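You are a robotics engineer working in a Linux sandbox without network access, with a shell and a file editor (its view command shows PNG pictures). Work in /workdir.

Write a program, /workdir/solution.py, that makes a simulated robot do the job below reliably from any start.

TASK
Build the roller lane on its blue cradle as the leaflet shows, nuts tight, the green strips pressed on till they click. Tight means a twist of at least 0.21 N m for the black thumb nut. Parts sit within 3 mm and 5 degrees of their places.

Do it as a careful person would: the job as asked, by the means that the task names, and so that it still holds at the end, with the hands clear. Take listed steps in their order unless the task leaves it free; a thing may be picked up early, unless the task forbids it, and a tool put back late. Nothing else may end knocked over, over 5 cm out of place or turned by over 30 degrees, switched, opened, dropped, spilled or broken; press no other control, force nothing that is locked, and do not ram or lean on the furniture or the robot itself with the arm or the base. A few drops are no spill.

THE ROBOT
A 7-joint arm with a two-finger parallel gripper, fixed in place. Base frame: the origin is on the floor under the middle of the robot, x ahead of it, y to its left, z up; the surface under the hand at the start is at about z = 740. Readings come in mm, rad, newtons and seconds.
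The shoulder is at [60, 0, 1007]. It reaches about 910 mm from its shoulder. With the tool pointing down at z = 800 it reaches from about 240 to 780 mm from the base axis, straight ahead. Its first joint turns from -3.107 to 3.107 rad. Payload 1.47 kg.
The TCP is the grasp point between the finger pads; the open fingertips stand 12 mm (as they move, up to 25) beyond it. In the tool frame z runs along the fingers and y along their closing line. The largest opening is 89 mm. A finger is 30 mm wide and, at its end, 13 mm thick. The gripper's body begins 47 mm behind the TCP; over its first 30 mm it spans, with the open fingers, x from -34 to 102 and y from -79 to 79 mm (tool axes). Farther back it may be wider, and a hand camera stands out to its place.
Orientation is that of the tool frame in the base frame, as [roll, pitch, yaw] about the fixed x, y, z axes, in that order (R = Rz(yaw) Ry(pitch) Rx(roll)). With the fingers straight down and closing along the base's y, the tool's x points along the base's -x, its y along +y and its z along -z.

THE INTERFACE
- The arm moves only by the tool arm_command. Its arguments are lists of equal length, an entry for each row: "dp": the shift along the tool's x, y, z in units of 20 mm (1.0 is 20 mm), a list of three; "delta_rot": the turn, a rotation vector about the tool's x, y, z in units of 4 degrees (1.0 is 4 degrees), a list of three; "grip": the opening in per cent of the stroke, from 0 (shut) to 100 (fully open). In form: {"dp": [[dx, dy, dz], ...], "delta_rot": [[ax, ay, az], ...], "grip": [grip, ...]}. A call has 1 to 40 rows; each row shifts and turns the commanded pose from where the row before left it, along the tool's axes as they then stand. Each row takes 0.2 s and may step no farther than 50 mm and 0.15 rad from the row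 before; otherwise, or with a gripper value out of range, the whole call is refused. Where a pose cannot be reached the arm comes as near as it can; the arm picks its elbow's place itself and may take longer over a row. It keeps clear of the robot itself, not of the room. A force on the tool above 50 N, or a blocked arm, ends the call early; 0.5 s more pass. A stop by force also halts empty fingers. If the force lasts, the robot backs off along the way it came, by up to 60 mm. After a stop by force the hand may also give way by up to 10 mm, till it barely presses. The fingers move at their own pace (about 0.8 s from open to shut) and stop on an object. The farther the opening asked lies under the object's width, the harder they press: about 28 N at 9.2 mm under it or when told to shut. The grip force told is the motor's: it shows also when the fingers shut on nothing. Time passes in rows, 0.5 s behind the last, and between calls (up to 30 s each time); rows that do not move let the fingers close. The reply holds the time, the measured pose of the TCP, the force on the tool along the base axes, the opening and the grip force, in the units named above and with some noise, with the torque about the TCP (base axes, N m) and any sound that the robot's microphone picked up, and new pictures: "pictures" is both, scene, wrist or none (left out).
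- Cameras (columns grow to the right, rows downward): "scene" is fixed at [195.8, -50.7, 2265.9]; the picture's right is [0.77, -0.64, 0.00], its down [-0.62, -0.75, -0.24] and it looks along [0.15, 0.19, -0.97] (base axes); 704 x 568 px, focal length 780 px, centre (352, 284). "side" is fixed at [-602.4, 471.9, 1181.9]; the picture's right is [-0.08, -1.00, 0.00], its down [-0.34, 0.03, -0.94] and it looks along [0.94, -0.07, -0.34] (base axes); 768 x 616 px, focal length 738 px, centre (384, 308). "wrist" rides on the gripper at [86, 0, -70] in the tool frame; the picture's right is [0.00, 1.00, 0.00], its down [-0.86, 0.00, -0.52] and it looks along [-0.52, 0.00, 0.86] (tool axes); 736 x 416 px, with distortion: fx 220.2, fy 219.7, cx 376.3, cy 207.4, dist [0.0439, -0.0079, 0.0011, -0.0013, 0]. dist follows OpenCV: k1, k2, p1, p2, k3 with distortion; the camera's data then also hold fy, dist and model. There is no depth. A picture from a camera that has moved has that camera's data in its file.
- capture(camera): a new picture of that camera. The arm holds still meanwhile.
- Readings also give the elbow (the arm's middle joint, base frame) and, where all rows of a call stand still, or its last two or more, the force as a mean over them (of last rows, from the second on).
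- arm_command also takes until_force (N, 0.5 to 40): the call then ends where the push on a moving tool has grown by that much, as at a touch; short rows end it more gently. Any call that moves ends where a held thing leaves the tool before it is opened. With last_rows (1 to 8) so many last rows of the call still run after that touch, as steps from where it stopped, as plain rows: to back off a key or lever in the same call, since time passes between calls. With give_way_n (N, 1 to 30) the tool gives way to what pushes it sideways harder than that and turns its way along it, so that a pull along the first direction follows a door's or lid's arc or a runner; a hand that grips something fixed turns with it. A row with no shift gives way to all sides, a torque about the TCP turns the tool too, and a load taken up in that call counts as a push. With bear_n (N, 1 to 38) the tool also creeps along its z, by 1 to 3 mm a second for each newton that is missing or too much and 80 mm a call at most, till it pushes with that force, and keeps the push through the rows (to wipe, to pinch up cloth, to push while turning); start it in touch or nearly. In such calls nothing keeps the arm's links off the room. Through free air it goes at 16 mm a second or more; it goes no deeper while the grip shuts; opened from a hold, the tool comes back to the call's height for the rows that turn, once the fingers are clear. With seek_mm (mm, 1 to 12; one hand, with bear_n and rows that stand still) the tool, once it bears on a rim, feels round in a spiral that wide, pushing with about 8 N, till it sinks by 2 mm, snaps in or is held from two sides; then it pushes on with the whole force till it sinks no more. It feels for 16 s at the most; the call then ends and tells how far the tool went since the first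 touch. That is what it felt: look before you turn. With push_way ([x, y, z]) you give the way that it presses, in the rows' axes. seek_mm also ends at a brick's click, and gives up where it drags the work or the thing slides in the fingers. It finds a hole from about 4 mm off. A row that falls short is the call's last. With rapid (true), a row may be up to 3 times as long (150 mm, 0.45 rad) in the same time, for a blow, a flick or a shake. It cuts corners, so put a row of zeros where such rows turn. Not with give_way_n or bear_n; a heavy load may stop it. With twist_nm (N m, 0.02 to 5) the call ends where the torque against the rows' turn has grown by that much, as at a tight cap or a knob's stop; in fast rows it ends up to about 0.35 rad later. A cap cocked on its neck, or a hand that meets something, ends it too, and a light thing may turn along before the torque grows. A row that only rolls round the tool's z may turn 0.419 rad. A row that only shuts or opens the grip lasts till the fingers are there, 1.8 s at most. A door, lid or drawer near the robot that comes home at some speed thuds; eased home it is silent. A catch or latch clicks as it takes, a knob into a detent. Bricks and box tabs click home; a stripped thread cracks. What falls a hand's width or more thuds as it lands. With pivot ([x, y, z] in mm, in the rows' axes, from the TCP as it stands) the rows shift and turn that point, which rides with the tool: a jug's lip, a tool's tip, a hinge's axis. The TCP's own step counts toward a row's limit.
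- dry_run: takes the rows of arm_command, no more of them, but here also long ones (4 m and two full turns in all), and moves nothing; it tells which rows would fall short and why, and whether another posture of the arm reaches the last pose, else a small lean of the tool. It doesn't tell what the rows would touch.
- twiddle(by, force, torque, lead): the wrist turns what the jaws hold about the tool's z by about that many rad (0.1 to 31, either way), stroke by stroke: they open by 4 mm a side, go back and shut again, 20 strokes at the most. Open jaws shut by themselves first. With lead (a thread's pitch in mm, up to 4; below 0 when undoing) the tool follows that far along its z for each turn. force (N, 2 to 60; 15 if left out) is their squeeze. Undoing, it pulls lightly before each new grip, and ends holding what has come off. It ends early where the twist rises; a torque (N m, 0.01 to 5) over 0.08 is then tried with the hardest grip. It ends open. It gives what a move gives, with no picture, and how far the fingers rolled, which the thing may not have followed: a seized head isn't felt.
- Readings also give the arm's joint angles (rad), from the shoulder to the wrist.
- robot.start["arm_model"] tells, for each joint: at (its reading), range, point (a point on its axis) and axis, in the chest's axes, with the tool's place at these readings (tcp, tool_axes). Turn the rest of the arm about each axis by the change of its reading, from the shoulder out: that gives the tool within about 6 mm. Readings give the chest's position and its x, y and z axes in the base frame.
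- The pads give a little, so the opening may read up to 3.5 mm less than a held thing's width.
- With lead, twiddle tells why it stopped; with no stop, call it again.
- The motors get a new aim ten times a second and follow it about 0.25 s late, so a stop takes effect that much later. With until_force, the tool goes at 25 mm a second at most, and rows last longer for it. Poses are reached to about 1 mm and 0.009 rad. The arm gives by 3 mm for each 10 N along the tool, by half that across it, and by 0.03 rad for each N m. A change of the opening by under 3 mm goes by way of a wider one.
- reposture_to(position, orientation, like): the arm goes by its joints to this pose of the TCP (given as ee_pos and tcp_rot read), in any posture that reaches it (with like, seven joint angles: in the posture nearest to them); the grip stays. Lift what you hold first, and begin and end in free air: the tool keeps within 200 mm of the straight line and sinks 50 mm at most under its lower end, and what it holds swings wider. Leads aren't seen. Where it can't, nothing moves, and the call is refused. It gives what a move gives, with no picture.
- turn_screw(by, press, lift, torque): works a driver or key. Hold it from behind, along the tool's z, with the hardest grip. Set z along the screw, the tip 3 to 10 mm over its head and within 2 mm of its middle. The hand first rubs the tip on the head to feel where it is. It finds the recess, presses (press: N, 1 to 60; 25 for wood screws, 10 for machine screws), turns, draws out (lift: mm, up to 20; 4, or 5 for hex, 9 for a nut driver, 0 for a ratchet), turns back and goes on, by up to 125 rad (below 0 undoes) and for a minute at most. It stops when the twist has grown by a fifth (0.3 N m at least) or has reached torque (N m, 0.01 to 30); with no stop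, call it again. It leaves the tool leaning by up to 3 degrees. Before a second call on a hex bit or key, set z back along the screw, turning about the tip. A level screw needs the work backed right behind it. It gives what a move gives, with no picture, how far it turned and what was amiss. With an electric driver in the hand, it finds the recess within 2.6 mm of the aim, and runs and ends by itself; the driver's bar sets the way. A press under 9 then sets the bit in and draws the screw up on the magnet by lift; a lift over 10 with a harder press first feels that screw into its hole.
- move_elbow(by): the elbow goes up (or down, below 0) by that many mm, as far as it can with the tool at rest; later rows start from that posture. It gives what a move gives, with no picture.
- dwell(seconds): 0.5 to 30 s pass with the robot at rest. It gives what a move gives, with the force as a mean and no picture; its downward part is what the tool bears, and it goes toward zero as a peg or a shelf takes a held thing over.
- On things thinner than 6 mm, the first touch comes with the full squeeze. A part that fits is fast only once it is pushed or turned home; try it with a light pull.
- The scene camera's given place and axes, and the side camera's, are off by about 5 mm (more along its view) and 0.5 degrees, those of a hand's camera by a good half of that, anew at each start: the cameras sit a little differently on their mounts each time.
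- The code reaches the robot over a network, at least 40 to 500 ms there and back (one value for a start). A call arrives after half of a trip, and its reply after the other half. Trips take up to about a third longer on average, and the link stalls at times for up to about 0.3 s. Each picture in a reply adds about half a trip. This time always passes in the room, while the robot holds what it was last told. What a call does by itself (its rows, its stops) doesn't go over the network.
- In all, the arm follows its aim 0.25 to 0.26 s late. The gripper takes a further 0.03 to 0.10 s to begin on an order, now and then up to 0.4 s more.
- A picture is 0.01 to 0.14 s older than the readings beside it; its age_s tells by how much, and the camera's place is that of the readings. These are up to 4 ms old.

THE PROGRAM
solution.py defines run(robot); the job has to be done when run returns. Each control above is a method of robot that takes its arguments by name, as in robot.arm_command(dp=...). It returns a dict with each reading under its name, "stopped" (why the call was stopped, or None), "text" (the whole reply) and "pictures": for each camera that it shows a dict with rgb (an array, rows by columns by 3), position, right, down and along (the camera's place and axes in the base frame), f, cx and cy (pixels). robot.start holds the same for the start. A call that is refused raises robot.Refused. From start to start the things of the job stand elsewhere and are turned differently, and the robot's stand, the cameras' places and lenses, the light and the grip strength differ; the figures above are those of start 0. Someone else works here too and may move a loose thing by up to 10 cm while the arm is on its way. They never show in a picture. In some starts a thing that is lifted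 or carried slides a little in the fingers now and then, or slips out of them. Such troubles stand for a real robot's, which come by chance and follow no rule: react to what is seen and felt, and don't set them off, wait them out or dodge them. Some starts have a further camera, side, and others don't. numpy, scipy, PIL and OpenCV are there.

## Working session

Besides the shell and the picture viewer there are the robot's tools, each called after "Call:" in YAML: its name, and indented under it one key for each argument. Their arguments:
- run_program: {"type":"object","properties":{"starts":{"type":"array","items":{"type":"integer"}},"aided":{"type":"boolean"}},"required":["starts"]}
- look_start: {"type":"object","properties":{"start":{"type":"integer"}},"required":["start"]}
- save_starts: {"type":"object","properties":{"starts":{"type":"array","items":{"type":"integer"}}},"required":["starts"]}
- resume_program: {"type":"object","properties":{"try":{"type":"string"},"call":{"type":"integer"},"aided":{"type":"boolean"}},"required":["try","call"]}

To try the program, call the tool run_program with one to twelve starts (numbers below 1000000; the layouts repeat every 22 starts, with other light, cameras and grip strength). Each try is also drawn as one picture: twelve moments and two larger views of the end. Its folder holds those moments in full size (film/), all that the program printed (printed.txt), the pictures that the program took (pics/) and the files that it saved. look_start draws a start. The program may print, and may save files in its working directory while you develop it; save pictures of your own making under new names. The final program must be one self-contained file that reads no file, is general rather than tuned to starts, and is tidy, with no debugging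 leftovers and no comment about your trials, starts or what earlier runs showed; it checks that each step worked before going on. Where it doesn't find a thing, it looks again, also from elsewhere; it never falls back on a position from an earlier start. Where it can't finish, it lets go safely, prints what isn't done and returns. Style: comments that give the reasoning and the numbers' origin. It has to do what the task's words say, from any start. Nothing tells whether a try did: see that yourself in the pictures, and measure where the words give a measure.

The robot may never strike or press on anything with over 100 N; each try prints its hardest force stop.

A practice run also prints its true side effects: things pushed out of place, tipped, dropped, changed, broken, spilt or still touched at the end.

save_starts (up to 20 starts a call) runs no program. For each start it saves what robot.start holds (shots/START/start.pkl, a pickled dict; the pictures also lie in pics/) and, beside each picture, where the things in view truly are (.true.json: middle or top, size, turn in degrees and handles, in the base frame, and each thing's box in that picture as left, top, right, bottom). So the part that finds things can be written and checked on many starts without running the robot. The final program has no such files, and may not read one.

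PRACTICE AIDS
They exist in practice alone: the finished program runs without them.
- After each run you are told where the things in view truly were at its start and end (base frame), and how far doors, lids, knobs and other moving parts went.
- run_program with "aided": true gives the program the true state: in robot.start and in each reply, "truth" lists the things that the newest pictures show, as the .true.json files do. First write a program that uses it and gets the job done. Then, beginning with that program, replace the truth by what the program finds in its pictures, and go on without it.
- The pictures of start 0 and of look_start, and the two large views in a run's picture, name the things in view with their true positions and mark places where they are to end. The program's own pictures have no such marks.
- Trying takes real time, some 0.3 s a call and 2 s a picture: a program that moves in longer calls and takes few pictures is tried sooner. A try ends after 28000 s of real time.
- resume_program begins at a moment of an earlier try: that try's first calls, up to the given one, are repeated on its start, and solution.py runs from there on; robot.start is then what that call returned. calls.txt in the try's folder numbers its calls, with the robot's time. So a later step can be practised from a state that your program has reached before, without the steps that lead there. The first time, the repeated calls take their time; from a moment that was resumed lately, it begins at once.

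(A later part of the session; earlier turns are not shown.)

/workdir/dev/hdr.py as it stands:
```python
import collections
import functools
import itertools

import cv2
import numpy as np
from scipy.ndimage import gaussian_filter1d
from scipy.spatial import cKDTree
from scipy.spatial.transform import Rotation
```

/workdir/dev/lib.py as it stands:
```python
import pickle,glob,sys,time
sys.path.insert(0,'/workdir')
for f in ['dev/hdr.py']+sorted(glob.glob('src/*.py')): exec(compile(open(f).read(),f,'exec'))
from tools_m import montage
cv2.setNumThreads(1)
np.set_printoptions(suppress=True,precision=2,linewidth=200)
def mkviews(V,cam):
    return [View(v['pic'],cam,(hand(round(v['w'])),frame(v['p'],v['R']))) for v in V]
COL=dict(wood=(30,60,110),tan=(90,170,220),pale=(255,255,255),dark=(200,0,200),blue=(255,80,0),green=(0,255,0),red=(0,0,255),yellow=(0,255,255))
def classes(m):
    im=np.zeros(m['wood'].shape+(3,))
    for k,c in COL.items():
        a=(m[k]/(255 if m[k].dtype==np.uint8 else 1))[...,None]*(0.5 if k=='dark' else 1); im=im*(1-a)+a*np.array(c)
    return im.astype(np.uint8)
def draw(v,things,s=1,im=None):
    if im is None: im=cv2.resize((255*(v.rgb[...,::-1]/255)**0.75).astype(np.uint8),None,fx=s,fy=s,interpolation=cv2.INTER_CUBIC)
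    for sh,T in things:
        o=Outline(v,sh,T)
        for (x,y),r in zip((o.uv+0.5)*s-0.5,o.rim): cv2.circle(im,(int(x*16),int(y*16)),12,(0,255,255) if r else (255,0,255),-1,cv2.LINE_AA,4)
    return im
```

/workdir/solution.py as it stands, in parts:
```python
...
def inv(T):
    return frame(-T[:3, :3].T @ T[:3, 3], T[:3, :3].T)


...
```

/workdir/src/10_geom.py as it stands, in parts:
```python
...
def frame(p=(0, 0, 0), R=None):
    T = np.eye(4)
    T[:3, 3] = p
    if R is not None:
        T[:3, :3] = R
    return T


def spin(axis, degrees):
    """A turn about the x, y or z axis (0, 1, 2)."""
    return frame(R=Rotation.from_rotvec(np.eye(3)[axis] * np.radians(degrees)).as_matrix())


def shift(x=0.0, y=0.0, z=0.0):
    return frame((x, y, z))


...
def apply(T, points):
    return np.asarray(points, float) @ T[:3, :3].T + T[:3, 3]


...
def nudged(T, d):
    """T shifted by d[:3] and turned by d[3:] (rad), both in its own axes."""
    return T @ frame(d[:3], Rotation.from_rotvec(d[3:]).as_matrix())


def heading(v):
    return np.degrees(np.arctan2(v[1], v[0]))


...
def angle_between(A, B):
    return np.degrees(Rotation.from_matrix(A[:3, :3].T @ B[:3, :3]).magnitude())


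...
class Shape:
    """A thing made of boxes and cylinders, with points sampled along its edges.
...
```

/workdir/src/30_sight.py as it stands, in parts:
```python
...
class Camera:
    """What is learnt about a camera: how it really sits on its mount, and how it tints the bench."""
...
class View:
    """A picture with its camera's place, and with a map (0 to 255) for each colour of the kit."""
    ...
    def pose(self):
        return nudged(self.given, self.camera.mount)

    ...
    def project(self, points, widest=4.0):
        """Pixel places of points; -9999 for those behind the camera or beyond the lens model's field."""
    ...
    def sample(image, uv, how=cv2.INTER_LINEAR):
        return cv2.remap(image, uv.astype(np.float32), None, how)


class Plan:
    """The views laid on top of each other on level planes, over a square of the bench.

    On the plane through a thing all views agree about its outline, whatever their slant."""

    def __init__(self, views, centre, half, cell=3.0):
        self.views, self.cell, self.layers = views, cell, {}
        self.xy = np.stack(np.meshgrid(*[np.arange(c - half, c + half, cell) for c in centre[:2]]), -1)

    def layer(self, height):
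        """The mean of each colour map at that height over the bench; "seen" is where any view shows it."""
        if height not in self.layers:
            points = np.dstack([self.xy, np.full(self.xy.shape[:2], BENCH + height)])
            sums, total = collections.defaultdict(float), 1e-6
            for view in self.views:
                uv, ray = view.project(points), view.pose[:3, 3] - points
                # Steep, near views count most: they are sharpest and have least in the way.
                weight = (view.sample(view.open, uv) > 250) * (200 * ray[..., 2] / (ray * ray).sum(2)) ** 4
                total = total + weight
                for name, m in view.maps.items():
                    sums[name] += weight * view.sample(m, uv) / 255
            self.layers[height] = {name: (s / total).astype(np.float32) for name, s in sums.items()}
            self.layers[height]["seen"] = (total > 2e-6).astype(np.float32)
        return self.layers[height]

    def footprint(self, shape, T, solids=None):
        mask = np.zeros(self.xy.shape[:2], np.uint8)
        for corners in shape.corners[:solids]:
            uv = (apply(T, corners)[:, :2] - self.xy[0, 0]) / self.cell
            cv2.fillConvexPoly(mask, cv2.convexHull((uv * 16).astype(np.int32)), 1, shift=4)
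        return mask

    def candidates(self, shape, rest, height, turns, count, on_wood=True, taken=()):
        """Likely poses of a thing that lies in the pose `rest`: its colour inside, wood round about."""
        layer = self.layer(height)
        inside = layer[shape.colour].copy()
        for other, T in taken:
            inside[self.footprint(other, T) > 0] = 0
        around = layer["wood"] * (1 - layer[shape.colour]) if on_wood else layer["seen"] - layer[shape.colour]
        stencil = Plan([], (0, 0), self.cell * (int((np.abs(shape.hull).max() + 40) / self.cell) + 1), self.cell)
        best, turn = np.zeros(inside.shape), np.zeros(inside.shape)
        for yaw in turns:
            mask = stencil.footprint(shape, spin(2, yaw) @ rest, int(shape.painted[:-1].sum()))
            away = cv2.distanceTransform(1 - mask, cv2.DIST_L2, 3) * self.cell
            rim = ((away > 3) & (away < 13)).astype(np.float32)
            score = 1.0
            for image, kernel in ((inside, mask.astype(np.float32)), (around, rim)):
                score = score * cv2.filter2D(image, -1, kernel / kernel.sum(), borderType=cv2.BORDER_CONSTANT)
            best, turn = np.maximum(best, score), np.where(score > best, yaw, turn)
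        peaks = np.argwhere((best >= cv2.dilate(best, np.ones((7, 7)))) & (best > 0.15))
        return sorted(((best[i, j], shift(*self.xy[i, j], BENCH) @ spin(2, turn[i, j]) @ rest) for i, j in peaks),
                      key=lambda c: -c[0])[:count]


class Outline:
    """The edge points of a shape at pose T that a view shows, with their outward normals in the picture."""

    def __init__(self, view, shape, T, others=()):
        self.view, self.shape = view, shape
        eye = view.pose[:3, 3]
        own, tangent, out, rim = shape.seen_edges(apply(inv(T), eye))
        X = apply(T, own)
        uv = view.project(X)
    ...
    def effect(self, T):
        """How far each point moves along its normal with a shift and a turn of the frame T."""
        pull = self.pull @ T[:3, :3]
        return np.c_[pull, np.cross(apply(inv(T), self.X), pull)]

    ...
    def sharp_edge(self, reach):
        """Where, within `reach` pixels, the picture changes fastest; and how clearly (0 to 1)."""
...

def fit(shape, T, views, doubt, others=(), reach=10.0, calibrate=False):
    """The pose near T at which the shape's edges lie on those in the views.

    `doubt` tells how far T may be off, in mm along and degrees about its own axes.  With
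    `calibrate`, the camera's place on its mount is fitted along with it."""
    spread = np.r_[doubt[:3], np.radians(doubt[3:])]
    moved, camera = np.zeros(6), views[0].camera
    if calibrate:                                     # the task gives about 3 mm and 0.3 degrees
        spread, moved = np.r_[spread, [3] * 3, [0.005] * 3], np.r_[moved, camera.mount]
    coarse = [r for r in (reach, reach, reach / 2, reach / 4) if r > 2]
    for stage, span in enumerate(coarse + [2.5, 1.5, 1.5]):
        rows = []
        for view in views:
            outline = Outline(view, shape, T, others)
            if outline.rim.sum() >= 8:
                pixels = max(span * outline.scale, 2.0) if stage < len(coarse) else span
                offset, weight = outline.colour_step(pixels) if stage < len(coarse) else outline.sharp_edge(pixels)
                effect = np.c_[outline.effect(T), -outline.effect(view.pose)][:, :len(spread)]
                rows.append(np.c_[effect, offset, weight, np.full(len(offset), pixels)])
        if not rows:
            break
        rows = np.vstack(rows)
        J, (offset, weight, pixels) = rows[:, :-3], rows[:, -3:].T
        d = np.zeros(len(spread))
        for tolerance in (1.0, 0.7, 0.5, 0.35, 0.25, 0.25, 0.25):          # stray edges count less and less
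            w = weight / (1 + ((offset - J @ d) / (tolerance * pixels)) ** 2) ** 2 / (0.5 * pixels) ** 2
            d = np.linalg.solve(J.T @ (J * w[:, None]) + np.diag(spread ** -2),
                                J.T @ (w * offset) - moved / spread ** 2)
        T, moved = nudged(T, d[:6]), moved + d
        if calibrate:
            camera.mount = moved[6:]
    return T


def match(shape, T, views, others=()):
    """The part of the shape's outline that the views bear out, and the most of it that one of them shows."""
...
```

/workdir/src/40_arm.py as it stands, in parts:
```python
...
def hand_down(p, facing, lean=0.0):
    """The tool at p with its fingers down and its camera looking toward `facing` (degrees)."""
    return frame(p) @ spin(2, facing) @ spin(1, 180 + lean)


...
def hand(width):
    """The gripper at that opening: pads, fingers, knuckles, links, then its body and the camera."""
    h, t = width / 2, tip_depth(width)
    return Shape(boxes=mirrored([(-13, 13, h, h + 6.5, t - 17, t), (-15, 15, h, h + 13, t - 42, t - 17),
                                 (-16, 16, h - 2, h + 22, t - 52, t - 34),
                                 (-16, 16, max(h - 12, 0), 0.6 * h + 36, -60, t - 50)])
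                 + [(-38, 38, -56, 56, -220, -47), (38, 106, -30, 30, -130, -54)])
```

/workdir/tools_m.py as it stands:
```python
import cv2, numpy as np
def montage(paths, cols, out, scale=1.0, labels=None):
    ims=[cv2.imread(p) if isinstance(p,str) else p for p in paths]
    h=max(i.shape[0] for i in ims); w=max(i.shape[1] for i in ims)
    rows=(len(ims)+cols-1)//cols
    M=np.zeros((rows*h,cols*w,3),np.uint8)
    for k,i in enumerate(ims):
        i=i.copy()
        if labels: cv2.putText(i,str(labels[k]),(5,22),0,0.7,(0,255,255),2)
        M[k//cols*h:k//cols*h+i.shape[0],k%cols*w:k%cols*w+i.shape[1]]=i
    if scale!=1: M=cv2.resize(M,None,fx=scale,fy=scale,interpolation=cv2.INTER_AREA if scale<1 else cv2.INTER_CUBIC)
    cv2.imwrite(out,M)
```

```bash
cd /workdir; python3 - <<'EOF'
s=open('src/30_sight.py').read()
a=s.index('class Plan:'); b=s.index('class Outline:')
s=s[:a]+'''class Plan:
    """The views laid on top of each other on level planes, over a rectangle of the frame `site`.

    On the plane through a thing all views agree about its outline, whatever their slant."""

    def __init__(self, views, site, xs, ys, cell=3.0):
        self.views, self.site, self.cell = views, site, cell
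        self.xy = np.stack(np.meshgrid(np.arange(*xs, cell), np.arange(*ys, cell)), -1)

    def layer(self, height, *colours):
        """The mean of these colours' maps (0 to 1) at that height over the bench; 0 where no view shows it."""
        points = apply(self.site, np.dstack([self.xy, np.full(self.xy.shape[:2], height)]))
        sums, total = 0.0, 1e-9
        for view in self.views:
            uv, ray = view.project(points), view.pose[:3, 3] - points
            # Steep, near views count most: they are sharpest and have least in the way.
            weight = (view.sample(view.open, uv) > 250) * (200 * ray[..., 2] / (ray * ray).sum(2)) ** 4
            sums = sums + weight * np.array([view.sample(view.maps[c], uv) for c in colours])
            total = total + weight
        return (sums / total / 255).astype(np.float32)

    def footprint(self, shape, T, solids=None):
        mask = np.zeros(self.xy.shape[:2], np.uint8)
        for corners in shape.corners[:solids]:
            uv = (apply(inv(self.site) @ T, corners)[:, :2] - self.xy[0, 0]) / self.cell
            cv2.fillConvexPoly(mask, cv2.convexHull((uv * 16).astype(np.int32)), 1, shift=4)
        return mask

    def candidates(self, shape, rest, height, span, count, taken=(), on_wood=True):
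        """Likely poses of a thing that lies as in `rest`, turned by up to `span` degrees.

        They are ranked by its colour inside the outline times bare wood round about: that passes
        over the leaflet's drawings and the parts on the next bench."""
        inside, wood = self.layer(height, shape.colour, "wood")
        around = (1 - inside) * (wood if on_wood else 1)
        for other, T in taken:
            inside[self.footprint(other, T, other.painted[:-1].sum()) > 0] = 0
        half = self.cell * (int((np.linalg.norm(shape.hull, axis=1).max() + 15) / self.cell) + 1)
        stencil = Plan([], np.eye(4), (-half, half + 1), (-half, half + 1), self.cell)
        best, turn = np.zeros(inside.shape), np.zeros(inside.shape)
        for yaw in range(0, span, 3 if shape.radius > 100 else 9):       # steps that move its ends by 4 mm
            mask = stencil.footprint(shape, spin(2, yaw) @ rest, shape.painted[:-1].sum())
            away = cv2.distanceTransform(1 - mask, cv2.DIST_L2, 3) * self.cell
            score = 1.0
            for image, kernel in ((inside, mask), (around, (away > 3) & (away < 13))):
                score = score * cv2.filter2D(image, -1, np.float32(kernel / kernel.sum()), borderType=cv2.BORDER_CONSTANT)
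            best, turn = np.maximum(best, score), np.where(score > best, yaw, turn)
        peaks = np.argwhere((best >= cv2.dilate(best, np.ones((7, 7)))) & (best > 0.2))
        return [(best[i, j], self.site @ shift(*self.xy[i, j]) @ spin(2, turn[i, j]) @ rest)
                for i, j in sorted(peaks, key=lambda ij: -best[tuple(ij)])[:count]]


'''+s[b:]
s=s.replace('''def fit(shape, T, views, doubt, others=(), reach=10.0, calibrate=False):
    """The pose near T at which the shape's edges lie on those in the views.

    `doubt` tells how far T may be off, in mm along and degrees about its own axes.  With
    `calibrate`, the camera's place on its mount is fitted along with it."""''','''def fit(shape, T, views, doubt, about=np.eye(4), others=(), reach=10.0, calibrate=False):
    """The pose near T at which the shape's edges lie on those in the views.

    `doubt` tells how far T may be off, in mm along and degrees about the axes of T @ about.  Edges
    are sought by colour within `reach` mm, then finely.  With `calibrate`, the camera's place on
    its mount is fitted too."""''')
s=s.replace("np.c_[outline.effect(T), -outline","np.c_[outline.effect(T @ about), -outline")
s=s.replace("T, moved = nudged(T, d[:6]), moved + d","T, moved = nudged(T @ about, d[:6]) @ inv(about), moved + d")
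open('src/30_sight.py','w').write(s)
EOF
cat > dev/v2.py <<'EOF'
exec(open('dev/lib.py').read())
FLAT=(20,20,0.3,0.2,0.2,10)
FOOT=Shape("pale", boxes=[(-210, 210, 0, 50, -3, 0)], step=8)
K=[('rail',RAIL,[(np.eye(4),2)],180,FLAT,2,shift(y=-8,z=17)),
('leaflet',LEAFLET,[(spin(0,62),0)],360,(20,20,0.3,2,0.2,10),1,None),
('strip',STRIP,[(np.eye(4),18)],180,FLAT,2,shift(z=11)),
('stop',STOP,[(shift(z=9),60)],180,FLAT,1,spin(2,90)@shift(z=33)),
('red',RED_ROLLER,[(shift(z=16),16)],180,(20,20,10,0.01,10,10),2,shift()),
('white',WHITE_ROLLER,[(shift(z=16),16)],180,(20,20,10,0.01,10,10),6,shift()),
('nut',NUT,[(np.eye(4),37)],1,(20,20,0.3,.2,.2,0.01),4,shift(z=22)),
('tray',TRAY,[(np.eye(4),9)],180,FLAT,1,None)]
for n in map(int,sys.argv[1:]):
    D=pickle.load(open(f'runs/011_start{n}/views.pkl','rb')); cam=Camera(); V=mkviews(D['views'],cam); th=D['start']['truth']
    t0=time.time()
    S=[View(p,Camera(),(hand(89),frame(D['start']['ee_pos'],Rotation.from_euler('xyz',D['start']['tcp_rot']).as_matrix())) if k=='wrist' else None) for k,p in D['start']['pictures'].items()]
    Ct=frame(th[0]['centre'])@spin(2,th[0]['yaw'])@shift(x=-37,z=-17)
    c=Plan(S,shift(z=740),(-300,900),(-800,800),5).candidates(CRADLE,np.eye(4),10,360,1)
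    C=fit(CRADLE,c[0][1],V[10:],FLAT,reach=16); C=fit(CRADLE,C,V,FLAT,calibrate=True,reach=4)
    print(n,' cradle',(inv(Ct)@C)[:3,3],np.array(match(CRADLE,C,V)),cam.mount[:3],np.degrees(cam.mount[3:]),round(time.time()-t0,1))
    P=Plan(V,C,(-660,680),(-240,520)); known=[(CRADLE,C)]
    for name,sh,rests,span,doubt,cnt,off in K:
        t0=time.time(); cs=[]
        for rest,h in rests: cs+=P.candidates(FOOT if sh is LEAFLET else sh,rest,h,span,cnt+2,taken=known)
        t1=time.time(); out=''
        for s,T in cs:
            if any(gap(sh,T,*k,most=1)<-2.5 for k in known if k[0] is sh): continue
            opts=[T]+([T@shift(y=-16)@spin(2,180)] if name=='rail' else [])+([T@spin(0,-62)@shift(y=26)@spin(2,180)@spin(0,62)] if name=='leaflet' else [])
            vs=sorted(V,key=lambda v:np.linalg.norm(v.pose[:3,3]-T[:3,3]) + 1000*(v.sample(v.open,v.project(apply(T,sh.middle[None]))[None])[0,0]==0))[:4]
            res=[(match(sh,T,vs,known),T) for T in [fit(sh,T,vs,doubt,inv(rest),known) for T in opts]]
            (m,share),T=max(res,key=lambda r:r[0][0])
            out+=f' [{s:.2f} m'+'/'.join(f'{r[0][0]:.2f}' for r in res)
            if off is not None:
                c=(T@off)[:3,3]; tt=min([t for t in th if name in t['name']],key=lambda t:np.linalg.norm(t['centre']-c)); e=c-tt['centre']
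                out+=f" e{np.linalg.norm(e):.1f}]" if np.linalg.norm(e)<30 else f' at {apply(inv(C),c).round()}]'
            else: out+=f' at {(inv(C)@T)[:3,3].round()} {heading((inv(C)@T)[:3,0]):.0f}]'
            if m>0.45 and sum(k[0] is sh for k in known)<cnt: known.append((sh,T))
        print(' ',name,f'{time.time()-t0:.0f}s',out)
    montage([draw(V[i],known) for i in (6,7,8,1)],2,f'tmp/a{n}.png')
EOF
export OMP_NUM_THREADS=1 OPENBLAS_NUM_THREADS=1; (python3 dev/v2.py 4 12 1 3 > tmp/o1 &  python3 dev/v2.py 6 7 10 11 > tmp/o2; wait); cat tmp/o1 tmp/o2
```

```text
4  cradle [ 1.03 -0.13  0.26] [0.78 1.  ] [ 1.02 -0.97 -5.06] [ 0.09 -0.21 -0.29] 8.2
  rail 8s  [0.83 m0.32/0.96 e1.2] [0.81 m0.39/0.95 e1.1] [0.43 m0.37/0.31 at [ 92. 328.  17.]] [0.43 m0.27/0.22 at [-48. 329.  17.]]
  leaflet 12s  [0.44 m0.88/0.11 at [ 16. 304.   0.] -0] [0.44 m0.06/0.82 at [ 15. 304.  -0.] -0] [0.42 m0.12/0.05 at [-40. 311.  -0.] -2]
  strip 5s  [0.67 m0.93 e2.1] [0.63 m0.85 e1.4]
  stop 2s  [0.56 m0.51 e1.4]
  red 4s  [0.87 m0.93 e2.7] [0.87 m0.93 e2.0]
  white 6s  [0.84 m0.73 e1.7] [0.83 m0.89 e1.6] [0.81 m0.97 e1.4] [0.78 m0.78 e2.7] [0.75 m0.83 e1.6] [0.69 m0.79 e1.9] [0.58 m0.01 at [-384.  469.   17.]]
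  nut 2s  [0.81 m0.82 e2.1] [0.79 m0.90 e1.6] [0.79 m0.85 at [289. 291.  22.]] [0.66 m0.83 at [358. -23.  22.]] [0.40 m0.10 at [617. 209.  22.]] [0.37 m0.09 at [ 373. -134.   22.]]
  tray 8s  [0.44 m0.42 at [-295.   65.    1.] -0] [0.32 m0.11 at [-248.   65.    1.] -0] [0.31 m0.08 at [-271.   84.   -0.] 16]
12  cradle [0.88 0.31 0.34] [0.72 1.  ] [-2.17 -0.1  -0.74] [0.13 0.32 0.23] 9.0
  rail 8s  [0.84 m0.95/0.31 e1.4] [0.73 m0.04/0.58 e1.6] [0.65 m0.01/0.00 e5.3] [0.59 m0.00/0.36 at [ 41. 140.  17.]]
  leaflet 12s  [0.37 m0.69/0.19 at [122. 299.   0.] 1] [0.37 m0.10/0.66 at [119. 299.   0.] 1] [0.37 m0.00/0.21 at [195. 332.   0.] -179]
  strip 6s  [0.78 m1.00 e2.1] [0.72 m1.00 e1.8] [0.71 m0.60 e20.4] [0.70 m0.66 at [499.  66.  11.]]
  stop 2s  [0.69 m0.61 e0.9]
  red 4s  [0.84 m0.88 e1.7] [0.67 m0.87 e0.6]
  white 6s  [0.84 m0.78 e2.9] [0.83 m0.85 e1.1] [0.82 m0.79 e2.0] [0.72 m0.79 e2.1] [0.69 m0.78 e1.7] [0.59 m0.53 e1.9] [0.35 m0.00 at [392. 412.  16.]]
  nut 2s  [0.82 m0.52 at [223.  38.  22.]] [0.80 m0.62 e1.7] [0.79 m0.91 at [331.  81.  22.]] [0.78 m0.58 e1.5] [0.46 m0.47 at [644. -85.  22.]] [0.36 m0.30 at [644. -44.  22.]]
  tray 7s  [0.34 m0.36 at [-296.   65.    0.] -0] [0.29 m0.18 at [-296.   25.    1.] 0] [0.27 m0.22 at [-335.  105.    0.] 90]
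1  cradle [-0.59  0.5  -0.33] [0.77 1.  ] [-1.74  2.34 -4.55] [-0.31  0.07 -0.25] 8.7
  rail 8s  [0.83 m0.37/0.95 e1.2] [0.82 m0.85/0.37 e1.6] [0.79 m0.01/0.00 e5.5] [0.67 m0.02/0.02 at [-72. 153.  17.]]
  leaflet 11s  [0.44 m0.73/0.08 at [-38. 309.  -0.] -7] [0.43 m0.03/0.85 at [-40. 309.   0.] -7] [0.43 m0.34/0.01 at [-16. 316.  -0.] -4]
  strip 5s  [0.74 m0.96 e1.3] [0.72 m0.98 e1.4]
  stop 2s  [0.62 m0.44 e1.5]
  red 4s  [0.84 m0.88 e1.5] [0.72 m0.87 e1.6]
  white 6s  [0.86 m0.74 e3.2] [0.84 m0.66 e1.6] [0.80 m0.84 e2.9] [0.78 m0.77 e1.8] [0.74 m0.88 e1.8] [0.53 m0.68 e2.1] [0.45 m0.00 at [-305.  487.   17.]] [0.36 m0.00 at [-312.  456.   16.]]
  nut 2s  [0.87 m0.87 at [295. 238.  22.]] [0.84 m0.88 e0.5] [0.81 m0.90 at [479. 154.  22.]] [0.80 m0.78 e0.3] [0.47 m0.24 at [ 366. -164.   22.]] [0.37 m0.16 at [647. -41.  22.]]
  tray 7s  [0.42 m0.42 at [-295.   65.    0.] -0] [0.33 m0.31 at [-295.  109.    1.] -0] [0.32 m0.23 at [-295.   17.    0.] -0]
3  cradle [ 0.66  0.57 -0.54] [0.78 1.  ] [-0.14  1.83 -0.11] [ 0.1  -0.06 -0.07] 10.7
  rail 8s  [0.77 m0.80/0.20 e1.6] [0.65 m0.01/0.00 e7.4] [0.56 m0.09/0.92 e1.7] [0.51 m0.15/0.09 at [-95. 222.  17.]]
  leaflet 11s  [0.44 m0.78/0.12 at [  5. 300.   0.] 1] [0.44 m0.07/0.52 at [ -0. 297.  -0.] 0] [0.43 m0.15/0.07 at [  4. 292.   0.] 0]
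  strip 6s  [0.78 m0.99 e1.2] [0.77 m0.85 e1.9] [0.71 m0.00 e24.4] [0.67 m0.18 at [341. 129.  11.]]
  stop 2s  [0.63 m0.70 e1.5]
  red 4s  [0.85 m0.85 e2.1] [0.74 m0.89 e1.5]
  white 6s  [0.83 m0.88 e1.4] [0.82 m0.88 e2.4] [0.82 m0.82 e2.0] [0.81 m0.72 e1.1] [0.65 m0.69 e1.0] [0.63 m0.73 e1.5] [0.51 m0.00 at [285. 471.  17.]]
  nut 2s  [0.82 m0.93 e1.8] [0.81 m0.66 at [258.  46.  22.]] [0.80 m0.79 at [489. 116.  22.]] [0.76 m0.69 e0.9] [0.51 m0.29 at [648. -76.  22.]] [0.40 m0.13 at [ 383. -174.   22.]]
  tray 7s  [0.50 m0.48 at [-295.   65.    1.] -0] [0.38 m0.07 at [-295.   37.    0.] -0]
6  cradle [-0.53 -0.09 -0.63] [0.77 1.  ] [-0.22 -0.25 -3.73] [0.07 0.22 0.07] 8.3
  rail 8s  [0.87 m0.97/0.34 e0.4] [0.72 m0.31/0.92 e0.3] [0.64 m1.00/0.24 e0.9] [0.47 m0.16/0.10 at [-159.  140.   17.]]
  leaflet 10s  [0.45 m0.73/0.08 at [ 13. 323.   0.] 1] [0.45 m0.04/0.36 at [ 19. 319.   0.] 2] [0.29 m0.04/0.00 at [264. 450.  -0.] -3]
  strip 5s  [0.78 m0.93 e0.5] [0.71 m0.98 e0.5]
  stop 3s  [0.45 m0.42 e0.7] [0.40 m0.17 e23.4]
  red 4s  [0.72 m0.84 e1.7] [0.63 m0.88 e2.1]
  white 7s  [0.89 m0.90 e1.6] [0.80 m0.77 e1.0] [0.66 m0.72 e0.6] [0.61 m0.84 e0.7] [0.52 m0.82 e1.1] [0.48 m0.00 at [277. 459.  18.]] [0.47 m0.79 e1.0] [0.40 m0.00 at [285. 438.  16.]]
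  nut 2s  [0.83 m0.92 e1.4] [0.82 m0.80 at [267. -75.  22.]] [0.79 m0.88 e0.2] [0.79 m0.82 at [468. 119.  22.]] [0.49 m0.25 at [647. -64.  22.]] [0.41 m0.13 at [ 485. -176.   22.]]
  tray 8s  [0.36 m0.41 at [-286.   19.    1.] -2] [0.27 m0.20 at [-327.  -15.    0.] 88] [0.26 m0.08 at [-280.  -18.    0.] 88]
7  cradle [ 0.64 -0.61 -0.13] [0.78 1.  ] [ 2.   -2.96 -2.84] [-0.12  0.05 -0.23] 8.7
  rail 7s  [0.86 m1.00/0.35 e0.6] [0.86 m0.96/0.35 e1.1] [0.67 m0.00/0.00 e1.2] [0.48 m0.00/0.01 at [-151.  150.   17.]]
  leaflet 10s  [0.46 m0.73/0.14 at [  0. 316.   0.] -0] [0.46 m0.04/0.23 at [ -1. 309.  -0.] -1] [0.29 m0.19/0.01 at [208. 297.   0.] 90]
  strip 5s  [0.73 m0.94 e1.5] [0.68 m0.98 e1.3]
  stop 2s  [0.52 m0.74 e0.3]
  red 4s  [0.70 m0.85 e0.9] [0.58 m0.90 e1.7]
  white 6s  [0.85 m0.94 e1.6] [0.85 m0.85 e1.6] [0.83 m0.98 e1.1] [0.66 m0.67 e2.6] [0.57 m0.75 e1.7] [0.55 m0.64 e1.3] [0.32 m0.13 at [ 330. -170.   22.]]
  nut 2s  [0.83 m0.91 e1.2] [0.80 m0.83 e1.2] [0.78 m0.75 at [170. 226.  22.]] [0.77 m0.88 at [275.  38.  22.]] [0.37 m0.20 at [643. -21.  22.]] [0.36 m0.14 at [617. 349.  22.]]
  tray 6s  [0.40 m0.63 at [-273.   34.    0.] 0]
10  cradle [-0.32  1.    0.01] [0.78 1.  ] [-3.39  2.47 -1.34] [ 0.   -0.    0.01] 9.1
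  rail 8s  [0.90 m0.97/0.36 e1.4] [0.88 m0.93/0.36 e1.6] [0.86 m0.01/0.00 e4.6] [0.76 m0.03/0.00 e8.2]
  leaflet 12s  [0.42 m0.74/0.15 at [-50. 276.   0.] 2] [0.42 m0.08/0.37 at [-51. 283.   0.] 4] [0.41 m0.11/0.36 at [-40. 278.  -0.] 3]
  strip 5s  [0.74 m0.98 e1.5] [0.73 m0.97 e1.2]
  stop 2s  [0.57 m0.70 e1.2]
  red 4s  [0.81 m0.93 e0.7] [0.71 m0.88 e0.9]
  white 6s  [0.82 m0.87 e1.3] [0.81 m0.87 e2.1] [0.80 m0.92 e3.6] [0.69 m0.80 e4.3] [0.69 m0.79 e0.8] [0.57 m0.77 e0.9] [0.51 m0.00 at [-450.  483.   16.]]
  nut 2s  [0.84 m0.96 e1.0] [0.81 m0.92 at [240. -53.  22.]] [0.80 m0.85 at [288.  40.  22.]] [0.75 m0.86 e1.6] [0.42 m0.04 at [613. -66.  22.]] [0.40 m0.17 at [609. 453.  22.]]
  tray 7s  [0.52 m0.39 at [-295.   65.    0.] -0] [0.32 m0.11 at [-272.   25.    0.] 90] [0.31 m0.06 at [-272.  109.    0.] 87]
11  cradle [-1.18 -0.24 -0.28] [0.73 1.  ] [ 0.57  0.14 -3.44] [-0.08  0.17 -0.06] 11.7
  rail 9s  [0.88 m0.92/0.36 e0.9] [0.83 m0.99/0.38 e0.9] [0.67 m0.03/0.00 e4.2] [0.61 m0.14/0.06 at [103. 230.  17.]]
  leaflet 11s  [0.43 m0.12/0.92 at [113. 304.   0.] 7] [0.43 m0.00/0.06 at [108. 325.  -0.] -173] [0.42 m0.04/0.28 at [ 84. 300.   0.] 7]
  strip 5s  [0.82 m0.99 e1.6] [0.78 m0.98 e1.4]
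  stop 2s  [0.68 m0.72 e1.3]
  red 4s  [0.84 m0.95 e1.1] [0.80 m0.93 e0.7]
  white 5s  [0.83 m0.73 e5.2] [0.70 m0.71 e0.5] [0.66 m0.73 e1.2] [0.66 m0.80 e1.1] [0.65 m0.84 e1.4] [0.64 m0.74 e1.0] [0.39 m0.00 at [386. 462.  15.]]
  nut 2s  [0.85 m0.84 at [243.  54.  22.]] [0.84 m0.90 at [275. -94.  22.]] [0.82 m0.84 e1.0] [0.82 m0.89 e0.6] [0.49 m0.24 at [647. -74.  22.]] [0.35 m0.22 at [646. -18.  22.]]
  tray 6s  [0.44 m0.51 at [-295.   65.    1.] -0] [0.37 m0.07 at [-295.   34.    0.] -0]
```

```bash
cd /workdir; cat > dev/v3.py <<'EOF'
exec(open('dev/lib.py').read())
FLAT=(20,20,0.3,0.2,0.2,10)
for n in map(int,sys.argv[1:]):
    D=pickle.load(open(f'runs/011_start{n}/views.pkl','rb')); cam=Camera(); V=mkviews(D['views'],cam); th=D['start']['truth']
    Ct=frame(th[0]['centre'])@spin(2,th[0]['yaw'])@shift(x=-37,z=-17)
    print(n,th[0]['centre'],th[0]['yaw'])
    for name,vs,dz in (('all',V,0.3),('all z fixed',V,0.01),('close',V[10:],0.3),('close z fixed',V[10:],0.01),('far',V[:10],0.01)):
        cam.mount=np.zeros(6)
        C=fit(CRADLE,Ct,vs,(20,20,dz,0.01,0.01,10),calibrate=True,reach=6)
        res=[]
        for v in vs:
            o=Outline(v,CRADLE,C)
            if o.rim.sum()>30: s,w=o.sharp_edge(2); res.append((np.median(s[w>0.3]),np.median(abs(s[w>0.3]))))
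        print('  ',name,(inv(Ct)@C)[:3,3],round(angle_between(Ct,C),2),cam.mount[:3],np.degrees(cam.mount[3:]),np.median(res,0))
    cam.mount=np.zeros(6); C=fit(CRADLE,Ct,V,(20,20,.01,0.01,0.01,10),calibrate=True,reach=6)
    print(np.array([(inv(Ct)@fit(CRADLE,C,[v],(20,20,20,0.01,0.01,10),reach=0))[:3,3] for v in V]).T)
EOF
export OMP_NUM_THREADS=1 OPENBLAS_NUM_THREADS=1; (python3 dev/v3.py 4 12 1  > tmp/o1 &  python3 dev/v3.py 7 10 11 > tmp/o2; wait); cat tmp/o1 tmp/o2
```

```text
4 [390.0, 193.0, 757.0] -90.0
   all [ 1.14 -0.14  0.27] 0.04 [ 1.02 -1.04 -5.05] [ 0.07 -0.21 -0.29] [-0.17  0.22]
   all z fixed [ 1.18 -0.12  0.  ] 0.04 [ 1.05 -1.17 -4.8 ] [ 0.06 -0.21 -0.29] [-0.13  0.22]
   close [ 1.25 -0.16  0.22] 0.05 [ 0.47 -1.01 -5.11] [ 0.08 -0.11 -0.19] [-0.07  0.19]
   close z fixed [ 1.27 -0.16  0.  ] 0.02 [ 0.57 -1.23 -4.95] [ 0.05 -0.12 -0.21] [-0.07  0.21]
   far [ 1.02  0.39 -0.  ] 0.0 [ 1.65 -1.25 -5.09] [ 0.09 -0.25 -0.25] [-0.18  0.25]
[[ -0.34   0.7    1.05   0.68  -0.19  11.32   0.78   2.18  -9.92   1.97   0.85   1.23   1.36   1.23   1.28]
 [  0.08  -0.07  -0.32  -0.31   0.01   9.32   0.32  -3.77 -14.44  -2.98  -0.31  -0.16  -0.27  -0.05  -0.13]
 [ -0.73  -0.38   0.01   0.35   0.35 -11.13  -0.03   1.77 -17.53   0.26  -0.6    0.2    0.04  -0.4   -0.16]]
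12 [422.0, 271.0, 757.0] -45.0
   all [0.99 0.33 0.17] 0.03 [-2.1  -0.23 -0.53] [0.13 0.31 0.22] [0.01 0.29]
   all z fixed [0.99 0.34 0.  ] 0.03 [-2.11 -0.34 -0.37] [0.12 0.31 0.22] [0.01 0.27]
   close [1.11 0.31 0.15] 0.09 [-1.61 -0.36 -0.32] [0.12 0.22 0.04] [-0.07  0.18]
   close z fixed [1.11 0.32 0.  ] 0.08 [-1.6  -0.59 -0.24] [0.08 0.22 0.05] [-0.07  0.16]
   far [ 1.24 -0.64 -0.  ] 0.04 [-1.3   0.67  0.12] [0.15 0.26 0.27] [0.04 0.27]
[[-1.38 -1.18  0.74  0.55  0.95 -0.35 -0.12  0.88  0.93 -3.05  1.13  1.13  1.34  1.1   0.86]
 [ 1.72  1.21  0.38  0.59 -0.13  0.24  0.8  -0.01 -0.15  1.56  0.39  0.3   0.46  0.47  0.28]
 [-2.13 -1.89 -0.02 -0.13 -0.35  1.61  1.79  0.87  0.06 -3.03  0.11 -0.05  0.42  0.09  0.15]]
1 [440.0, -7.0, 757.0] -90.0
   all [-0.54  0.51 -0.28] 0.0 [-1.7   2.35 -4.59] [-0.31  0.07 -0.25] [-0.03  0.18]
   all z fixed [-0.54  0.5  -0.  ] 0.0 [-1.71  2.55 -4.85] [-0.3   0.07 -0.25] [-0.03  0.19]
   close [-0.53  0.46 -0.16] 0.11 [-1.25  2.85 -4.53] [-0.2   0.01 -0.4 ] [-0.    0.14]
   close z fixed [-0.53  0.46 -0.  ] 0.11 [-1.21  3.06 -4.64] [-0.17  0.   -0.4 ] [-0.    0.14]
   far [-0.97 -0.04 -0.  ] 0.07 [-2.24  2.92 -4.47] [-0.31  0.09 -0.31] [-0.05  0.21]
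[[-2.41 -0.76 -0.46 -0.78 -1.01  0.83  1.21 -0.07 -0.25 -1.77 -0.56 -0.73 -0.36 -0.37 -0.63]
 [ 1.14  0.49  0.48  0.64  0.26  0.74 -2.16 -3.66 -5.33  0.61  0.52  0.57  0.6   0.42  0.43]
 [-1.39 -0.1   0.34  0.26  0.09 -1.27  0.54  1.03  0.38 -0.78  0.07  0.05 -0.02 -0.    0.03]]
7 [440.0, 43.0, 757.0] -90.0
   all [ 0.7  -0.62 -0.05] 0.03 [ 2.06 -2.9  -2.93] [-0.12  0.05 -0.24] [-0.08  0.2 ]
   all z fixed [ 0.7  -0.62 -0.  ] 0.03 [ 2.06 -2.88 -2.98] [-0.12  0.04 -0.24] [-0.08  0.21]
   close [ 0.68 -0.46  0.  ] 0.3 [ 2.05 -2.82 -2.86] [-0.1  -0.05  0.07] [-0.05  0.15]
   close z fixed [ 0.68 -0.46  0.  ] 0.3 [ 2.05 -2.82 -2.86] [-0.1  -0.05  0.07] [-0.06  0.14]
   far [ 0.78 -0.95 -0.  ] 0.03 [ 2.23 -2.49 -2.79] [-0.1   0.03 -0.23] [-0.12  0.23]
[[ -1.03   0.24   0.66   0.61   0.24   0.84   0.41   1.28 -16.7  -10.9    0.68   0.85   0.57   0.71   0.82]
 [ -0.19  -0.78  -0.53  -0.79  -1.15  -0.67  -0.62  -2.03 -12.72  -5.05  -0.62  -0.61  -0.37  -0.58  -0.63]
 [ -1.32  -0.44   0.12   0.36   0.37   0.11   0.44   0.62 -17.97 -10.92  -0.14  -0.04   0.33  -0.21   0.25]]
10 [340.0, 43.0, 757.0] -90.0
   all [-0.31  0.99  0.15] 0.05 [-3.39  2.56 -1.46] [ 0.01 -0.    0.01] [-0.08  0.19]
   all z fixed [-0.31  1.    0.  ] 0.05 [-3.37  2.47 -1.33] [ 0.01 -0.01  0.01] [-0.06  0.18]
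   close [-0.25  0.96  0.  ] 0.0 [-2.92  2.63 -1.32] [ 0.05 -0.12  0.03] [-0.03  0.14]
   close z fixed [-0.25  0.96 -0.  ] 0.0 [-2.9   2.61 -1.32] [ 0.05 -0.12  0.03] [-0.04  0.15]
   far [-0.08  1.08 -0.  ] 0.03 [-2.83  2.66 -1.14] [ 0.01 -0.03  0.07] [-0.1   0.16]
[[-1.21 -0.41 -0.57 -0.56 -0.96  1.49 -0.31 -0.31 -0.41 -0.31 -0.27 -0.32 -0.15 -0.24 -0.2 ]
 [ 1.2   1.17  1.27  1.14  0.77  1.98  1.    1.   -1.88  1.    1.06  0.9   0.87  1.12  0.74]
 [-0.57  0.3  -0.12  0.43  0.46  2.65  0.    0.    0.16  0.   -0.08 -0.09  0.03 -0.19  0.07]]
11 [387.0, 235.0, 757.0] -45.0
   all [-1.1  -0.24 -0.07] 0.03 [ 0.66  0.28 -3.65] [-0.07  0.15 -0.08] [-0.07  0.22]
   all z fixed [-1.1  -0.24 -0.  ] 0.03 [ 0.66  0.33 -3.71] [-0.07  0.15 -0.08] [-0.07  0.22]
   close [-1.07 -0.28  0.06] 0.09 [ 0.54  0.87 -3.58] [ 0.08  0.2  -0.14] [-0.05  0.14]
   close z fixed [-1.07 -0.27  0.  ] 0.09 [ 0.53  0.8  -3.54] [ 0.07  0.2  -0.13] [-0.05  0.14]
   far [-0.95 -0.68 -0.  ] 0.03 [ 0.98  0.87 -3.35] [-0.05  0.14 -0.05] [-0.1   0.29]
[[ -2.55  -1.73  -1.01  -1.43  -1.28  -0.36   1.12  -0.41  -3.09 -10.54  -1.28  -1.26  -0.9   -0.95  -0.93]
 [  0.32  -0.13  -0.05  -0.32  -0.24  -0.05  -3.56  -2.    -5.97   0.87  -0.43  -0.16  -0.04  -0.25  -0.27]
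 [ -1.04   0.7    0.22   0.28  -0.04  -0.69  -0.67   0.01  -1.73  -7.58   0.02  -0.06   0.35  -0.03   0.16]]
```

```bash
cd /workdir; cat > dev/v4.py <<'EOF'
exec(open('dev/lib.py').read())
cam=Camera(); mkviews(pickle.load(open('runs/006_start0/views.pkl','rb'))[:6],cam); cam.mount=np.r_[1.22,-1.75,-0.82,np.radians([0.081,-0.039,-0.179])]
print(cam.tint)
R=pickle.load(open('runs/008_start0/views.pkl','rb')); R7=pickle.load(open('runs/007_start0/views.pkl','rb'))
print([(i,v['tag'],v['w']) for i,v in enumerate(R7)])
ims=[]
for i,v in enumerate(R):
    tag=v['tag']
    if not any(k in tag for k in('held','over')): continue
    sh,G={'nut':(NUT,hand_down((0,0,58.5),0)),'rol':(WHITE_ROLLER,hand_down((0,0,17.5),0)),'str':(STRIP,hand_down((0,0,34),0)),'sto':(STOP,hand_down((0,0,76),0))}[tag[:3]]
    V=mkviews([v],cam); tool=frame(v['p'],v['R']); T0=tool@inv(G)
    T=fit(sh,T0,V,(3,0.3,4,0.3,4,0.3),G@shift(z=17),reach=6); D=inv(T0)@T
    print(i,tag,D[:3,3],np.degrees(Rotation.from_matrix(D[:3,:3]).as_rotvec()),np.array(match(sh,T,V)),'z',round(T[2,3],1))
    ims.append(draw(V[0],[(sh,T)],2)[:,500:1000])
montage(ims,7,'tmp/a.png',0.55)
EOF
export OMP_NUM_THREADS=1 OPENBLAS_NUM_THREADS=1; python3 dev/v4.py; grep -A1 -E "truth (nut over|roller held|roller over|strip held|strip over|stop held|stop over)" runs/008_start0/printed.txt | grep truth | cut -c1-120; grep stopped runs/008_start0/printed.txt | head -2 | cut -c120-600; grep -i heard runs/008_start0/printed.txt | cut -c1-600
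```

```text
[ 0.28 -0.39]
[(0, 'rail before', 22.1), (1, 'rail held', 2.9), (2, 'rail over', 2.9), (3, 'rail down', 2.9), (4, 'rail left', 15.9), (5, 'rail before', 21.9), (6, 'rail held', 3.1), (7, 'rail over', 3.1), (8, 'rail down', 3.1), (9, 'rail left', 16.0), (10, 'nut before', 46.1), (11, 'nut held', 0.3), (12, 'nut over', 0.3), (13, 'nut down', 0.3), (14, 'nut done', 0.3), (15, 'nut before', 45.9), (16, 'nut held', 29.5), (17, 'nut over', 29.5), (18, 'nut down', 29.5), (19, 'nut done', 44.8)]
1 nut over [-0.22 -0.09  0.6 ] [-0.02  0.56  0.  ] [0.4  0.48] z 779.3
15 roller held [ 0.97 -0.38 -1.08] [-0.01 -2.47  0.26] [0.33 0.35] z 785.6
16 roller over [ 1.08 -0.47  0.26] [-0.   -1.82  0.26] [0.68 0.33] z 797.2
20 roller held [ 1.25 -0.23 -1.04] [-0.   -2.75  0.12] [0.3  0.35] z 785.9
21 roller over [-0.07 -0.34  1.8 ] [-0.   -1.55  0.28] [0.9  0.34] z 799.3
25 roller held [ 0.74  0.16 -4.55] [ 0.    0.75 -0.13] [0.4  0.47] z 771.1
26 roller over [-1.12 -0.24  1.4 ] [-0.    0.    0.15] [0.79 0.34] z 798.6
30 strip held [ 0.13 -0.38  0.61] [ 0.03 -0.45  0.26] [1.   0.24] z 765.6
31 strip over [ 0.19 -0.04 -1.13] [ 0.   -0.6   0.02] [1.   0.24] z 792.9
36 strip held [-0.01 -0.21  0.52] [0.02 0.01 0.14] [0.98 0.24] z 766.3
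37 strip over [ 0.31 -0.   -2.67] [ 0.   -0.97  0.03] [1.   0.24] z 794.5
42 stop held [ 1.01 -0.02  0.29] [-0.01 -0.41  0.01] [0.32 0.46] z 795.4
43 stop over [ 1.37 -0.21  0.07] [ 0.02 -2.1   0.16] [0.81 0.46] z 772.8
   truth nut over black thumb nut [375.0, 135.0, 800.0] 31.0 0 [778.0, 823.0]
   truth roller held white roller [298.0, 518.0, 786.0] 45.0 0 [775.0, 797.0]
   truth roller over white roller [262.0, 361.0, 796.0] 45.0 0 [785.0, 807.0]
   truth roller over white roller [249.0, 371.0, 751.0] -92.0 52 [735.0, 766.0]
   truth roller held white roller [233.0, 583.0, 787.0] 45.0 0 [776.0, 798.0]
   truth roller over white roller [261.0, 360.0, 777.0] 45.0 0 [766.0, 788.0]
   truth roller over white roller [290.0, 334.0, 797.0] 45.0 0 [786.0, 809.0]
   truth roller held white roller [71.0, 426.0, 770.0] 136.0 0 [759.0, 782.0]
   truth roller over white roller [315.0, 302.0, 793.0] 45.0 2 [781.0, 804.0]
   truth roller over white roller [291.0, 334.0, 777.0] 45.0 0 [766.0, 788.0]
   truth strip held green guide strip [762.0, 78.0, 776.0] 49.0 0 [765.0, 787.0]
   truth strip over slotted rail [411.0, 313.0, 773.0] -45.0 0 [756.0, 790.0]
   truth strip over green guide strip [395.0, 297.0, 805.0] -45.0 0 [794.0, 816.0]
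   truth strip held green guide strip [755.0, -68.0, 777.0] -125.0 0 [766.0, 788.0]
   truth strip over slotted rail [310.0, 212.0, 773.0] 135.0 0 [756.0, 790.0]
   truth strip over green guide strip [326.0, 228.0, 805.0] 136.0 1 [792.0, 818.0]
   truth stop held yellow end stop [584.0, 133.0, 828.0] -46.0 0 [795.0, 861.0]
   truth stop over yellow end stop [487.0, 135.0, 806.0] -45.0 1 [773.0, 839.0]
.2 g=27.7 q7=0.058 ["stopped in row 13: the force on the tool changed by as much as was asked; the commanded pose now lies on the row's line, as far along as the tool got"]
 g=28.0 q7=0.279 ["stopped in row 22: the force on the tool changed by as much as was asked; the commanded pose now lies on the row's line, as far along as the tool got"]
451.0 move p=[395.4, 297.3, 818.4] e=[-0.1 -0.1  0. ] [ 0.09  0.11 -0.15] F=[0.3, -0.4, 0.2] M=[0.05, 0.0, -0.06] w=10.0 g=27.8 q7=1.511 ['heard: snap', "stopped in row 12: the force on the tool changed by as much as was asked; the commanded pose now lies on the row's line, as far along as the tool got"]
495.4 move p=[325.5, 227.3, 821.1] e=[-0.1 -0.2  0. ] [ 0.03  0.11 -0.15] F=[0.5, 1.2, -2.7] M=[-0.07, -0.03, -0.05] w=10.0 g=27.9 q7=1.491 ['heard: snap', "stopped in row 10: the force on the tool changed by as much as was asked; the commanded pose now lies on the row's line, as far along as the tool got"]
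511.7 jaws p=[325.8, 227.6, 820.9] e=[ -0.1  -0.6 -13.3] [ 0.03 -0.   -0.15] F=[-0.2, 0.3, -0.3] M=[0.01, -0.02, 0.04] w=20.1 g=0.0 q7=1.489 ['mean force: [-0.22, -0.27, 0.03]', 'heard: pop']
```

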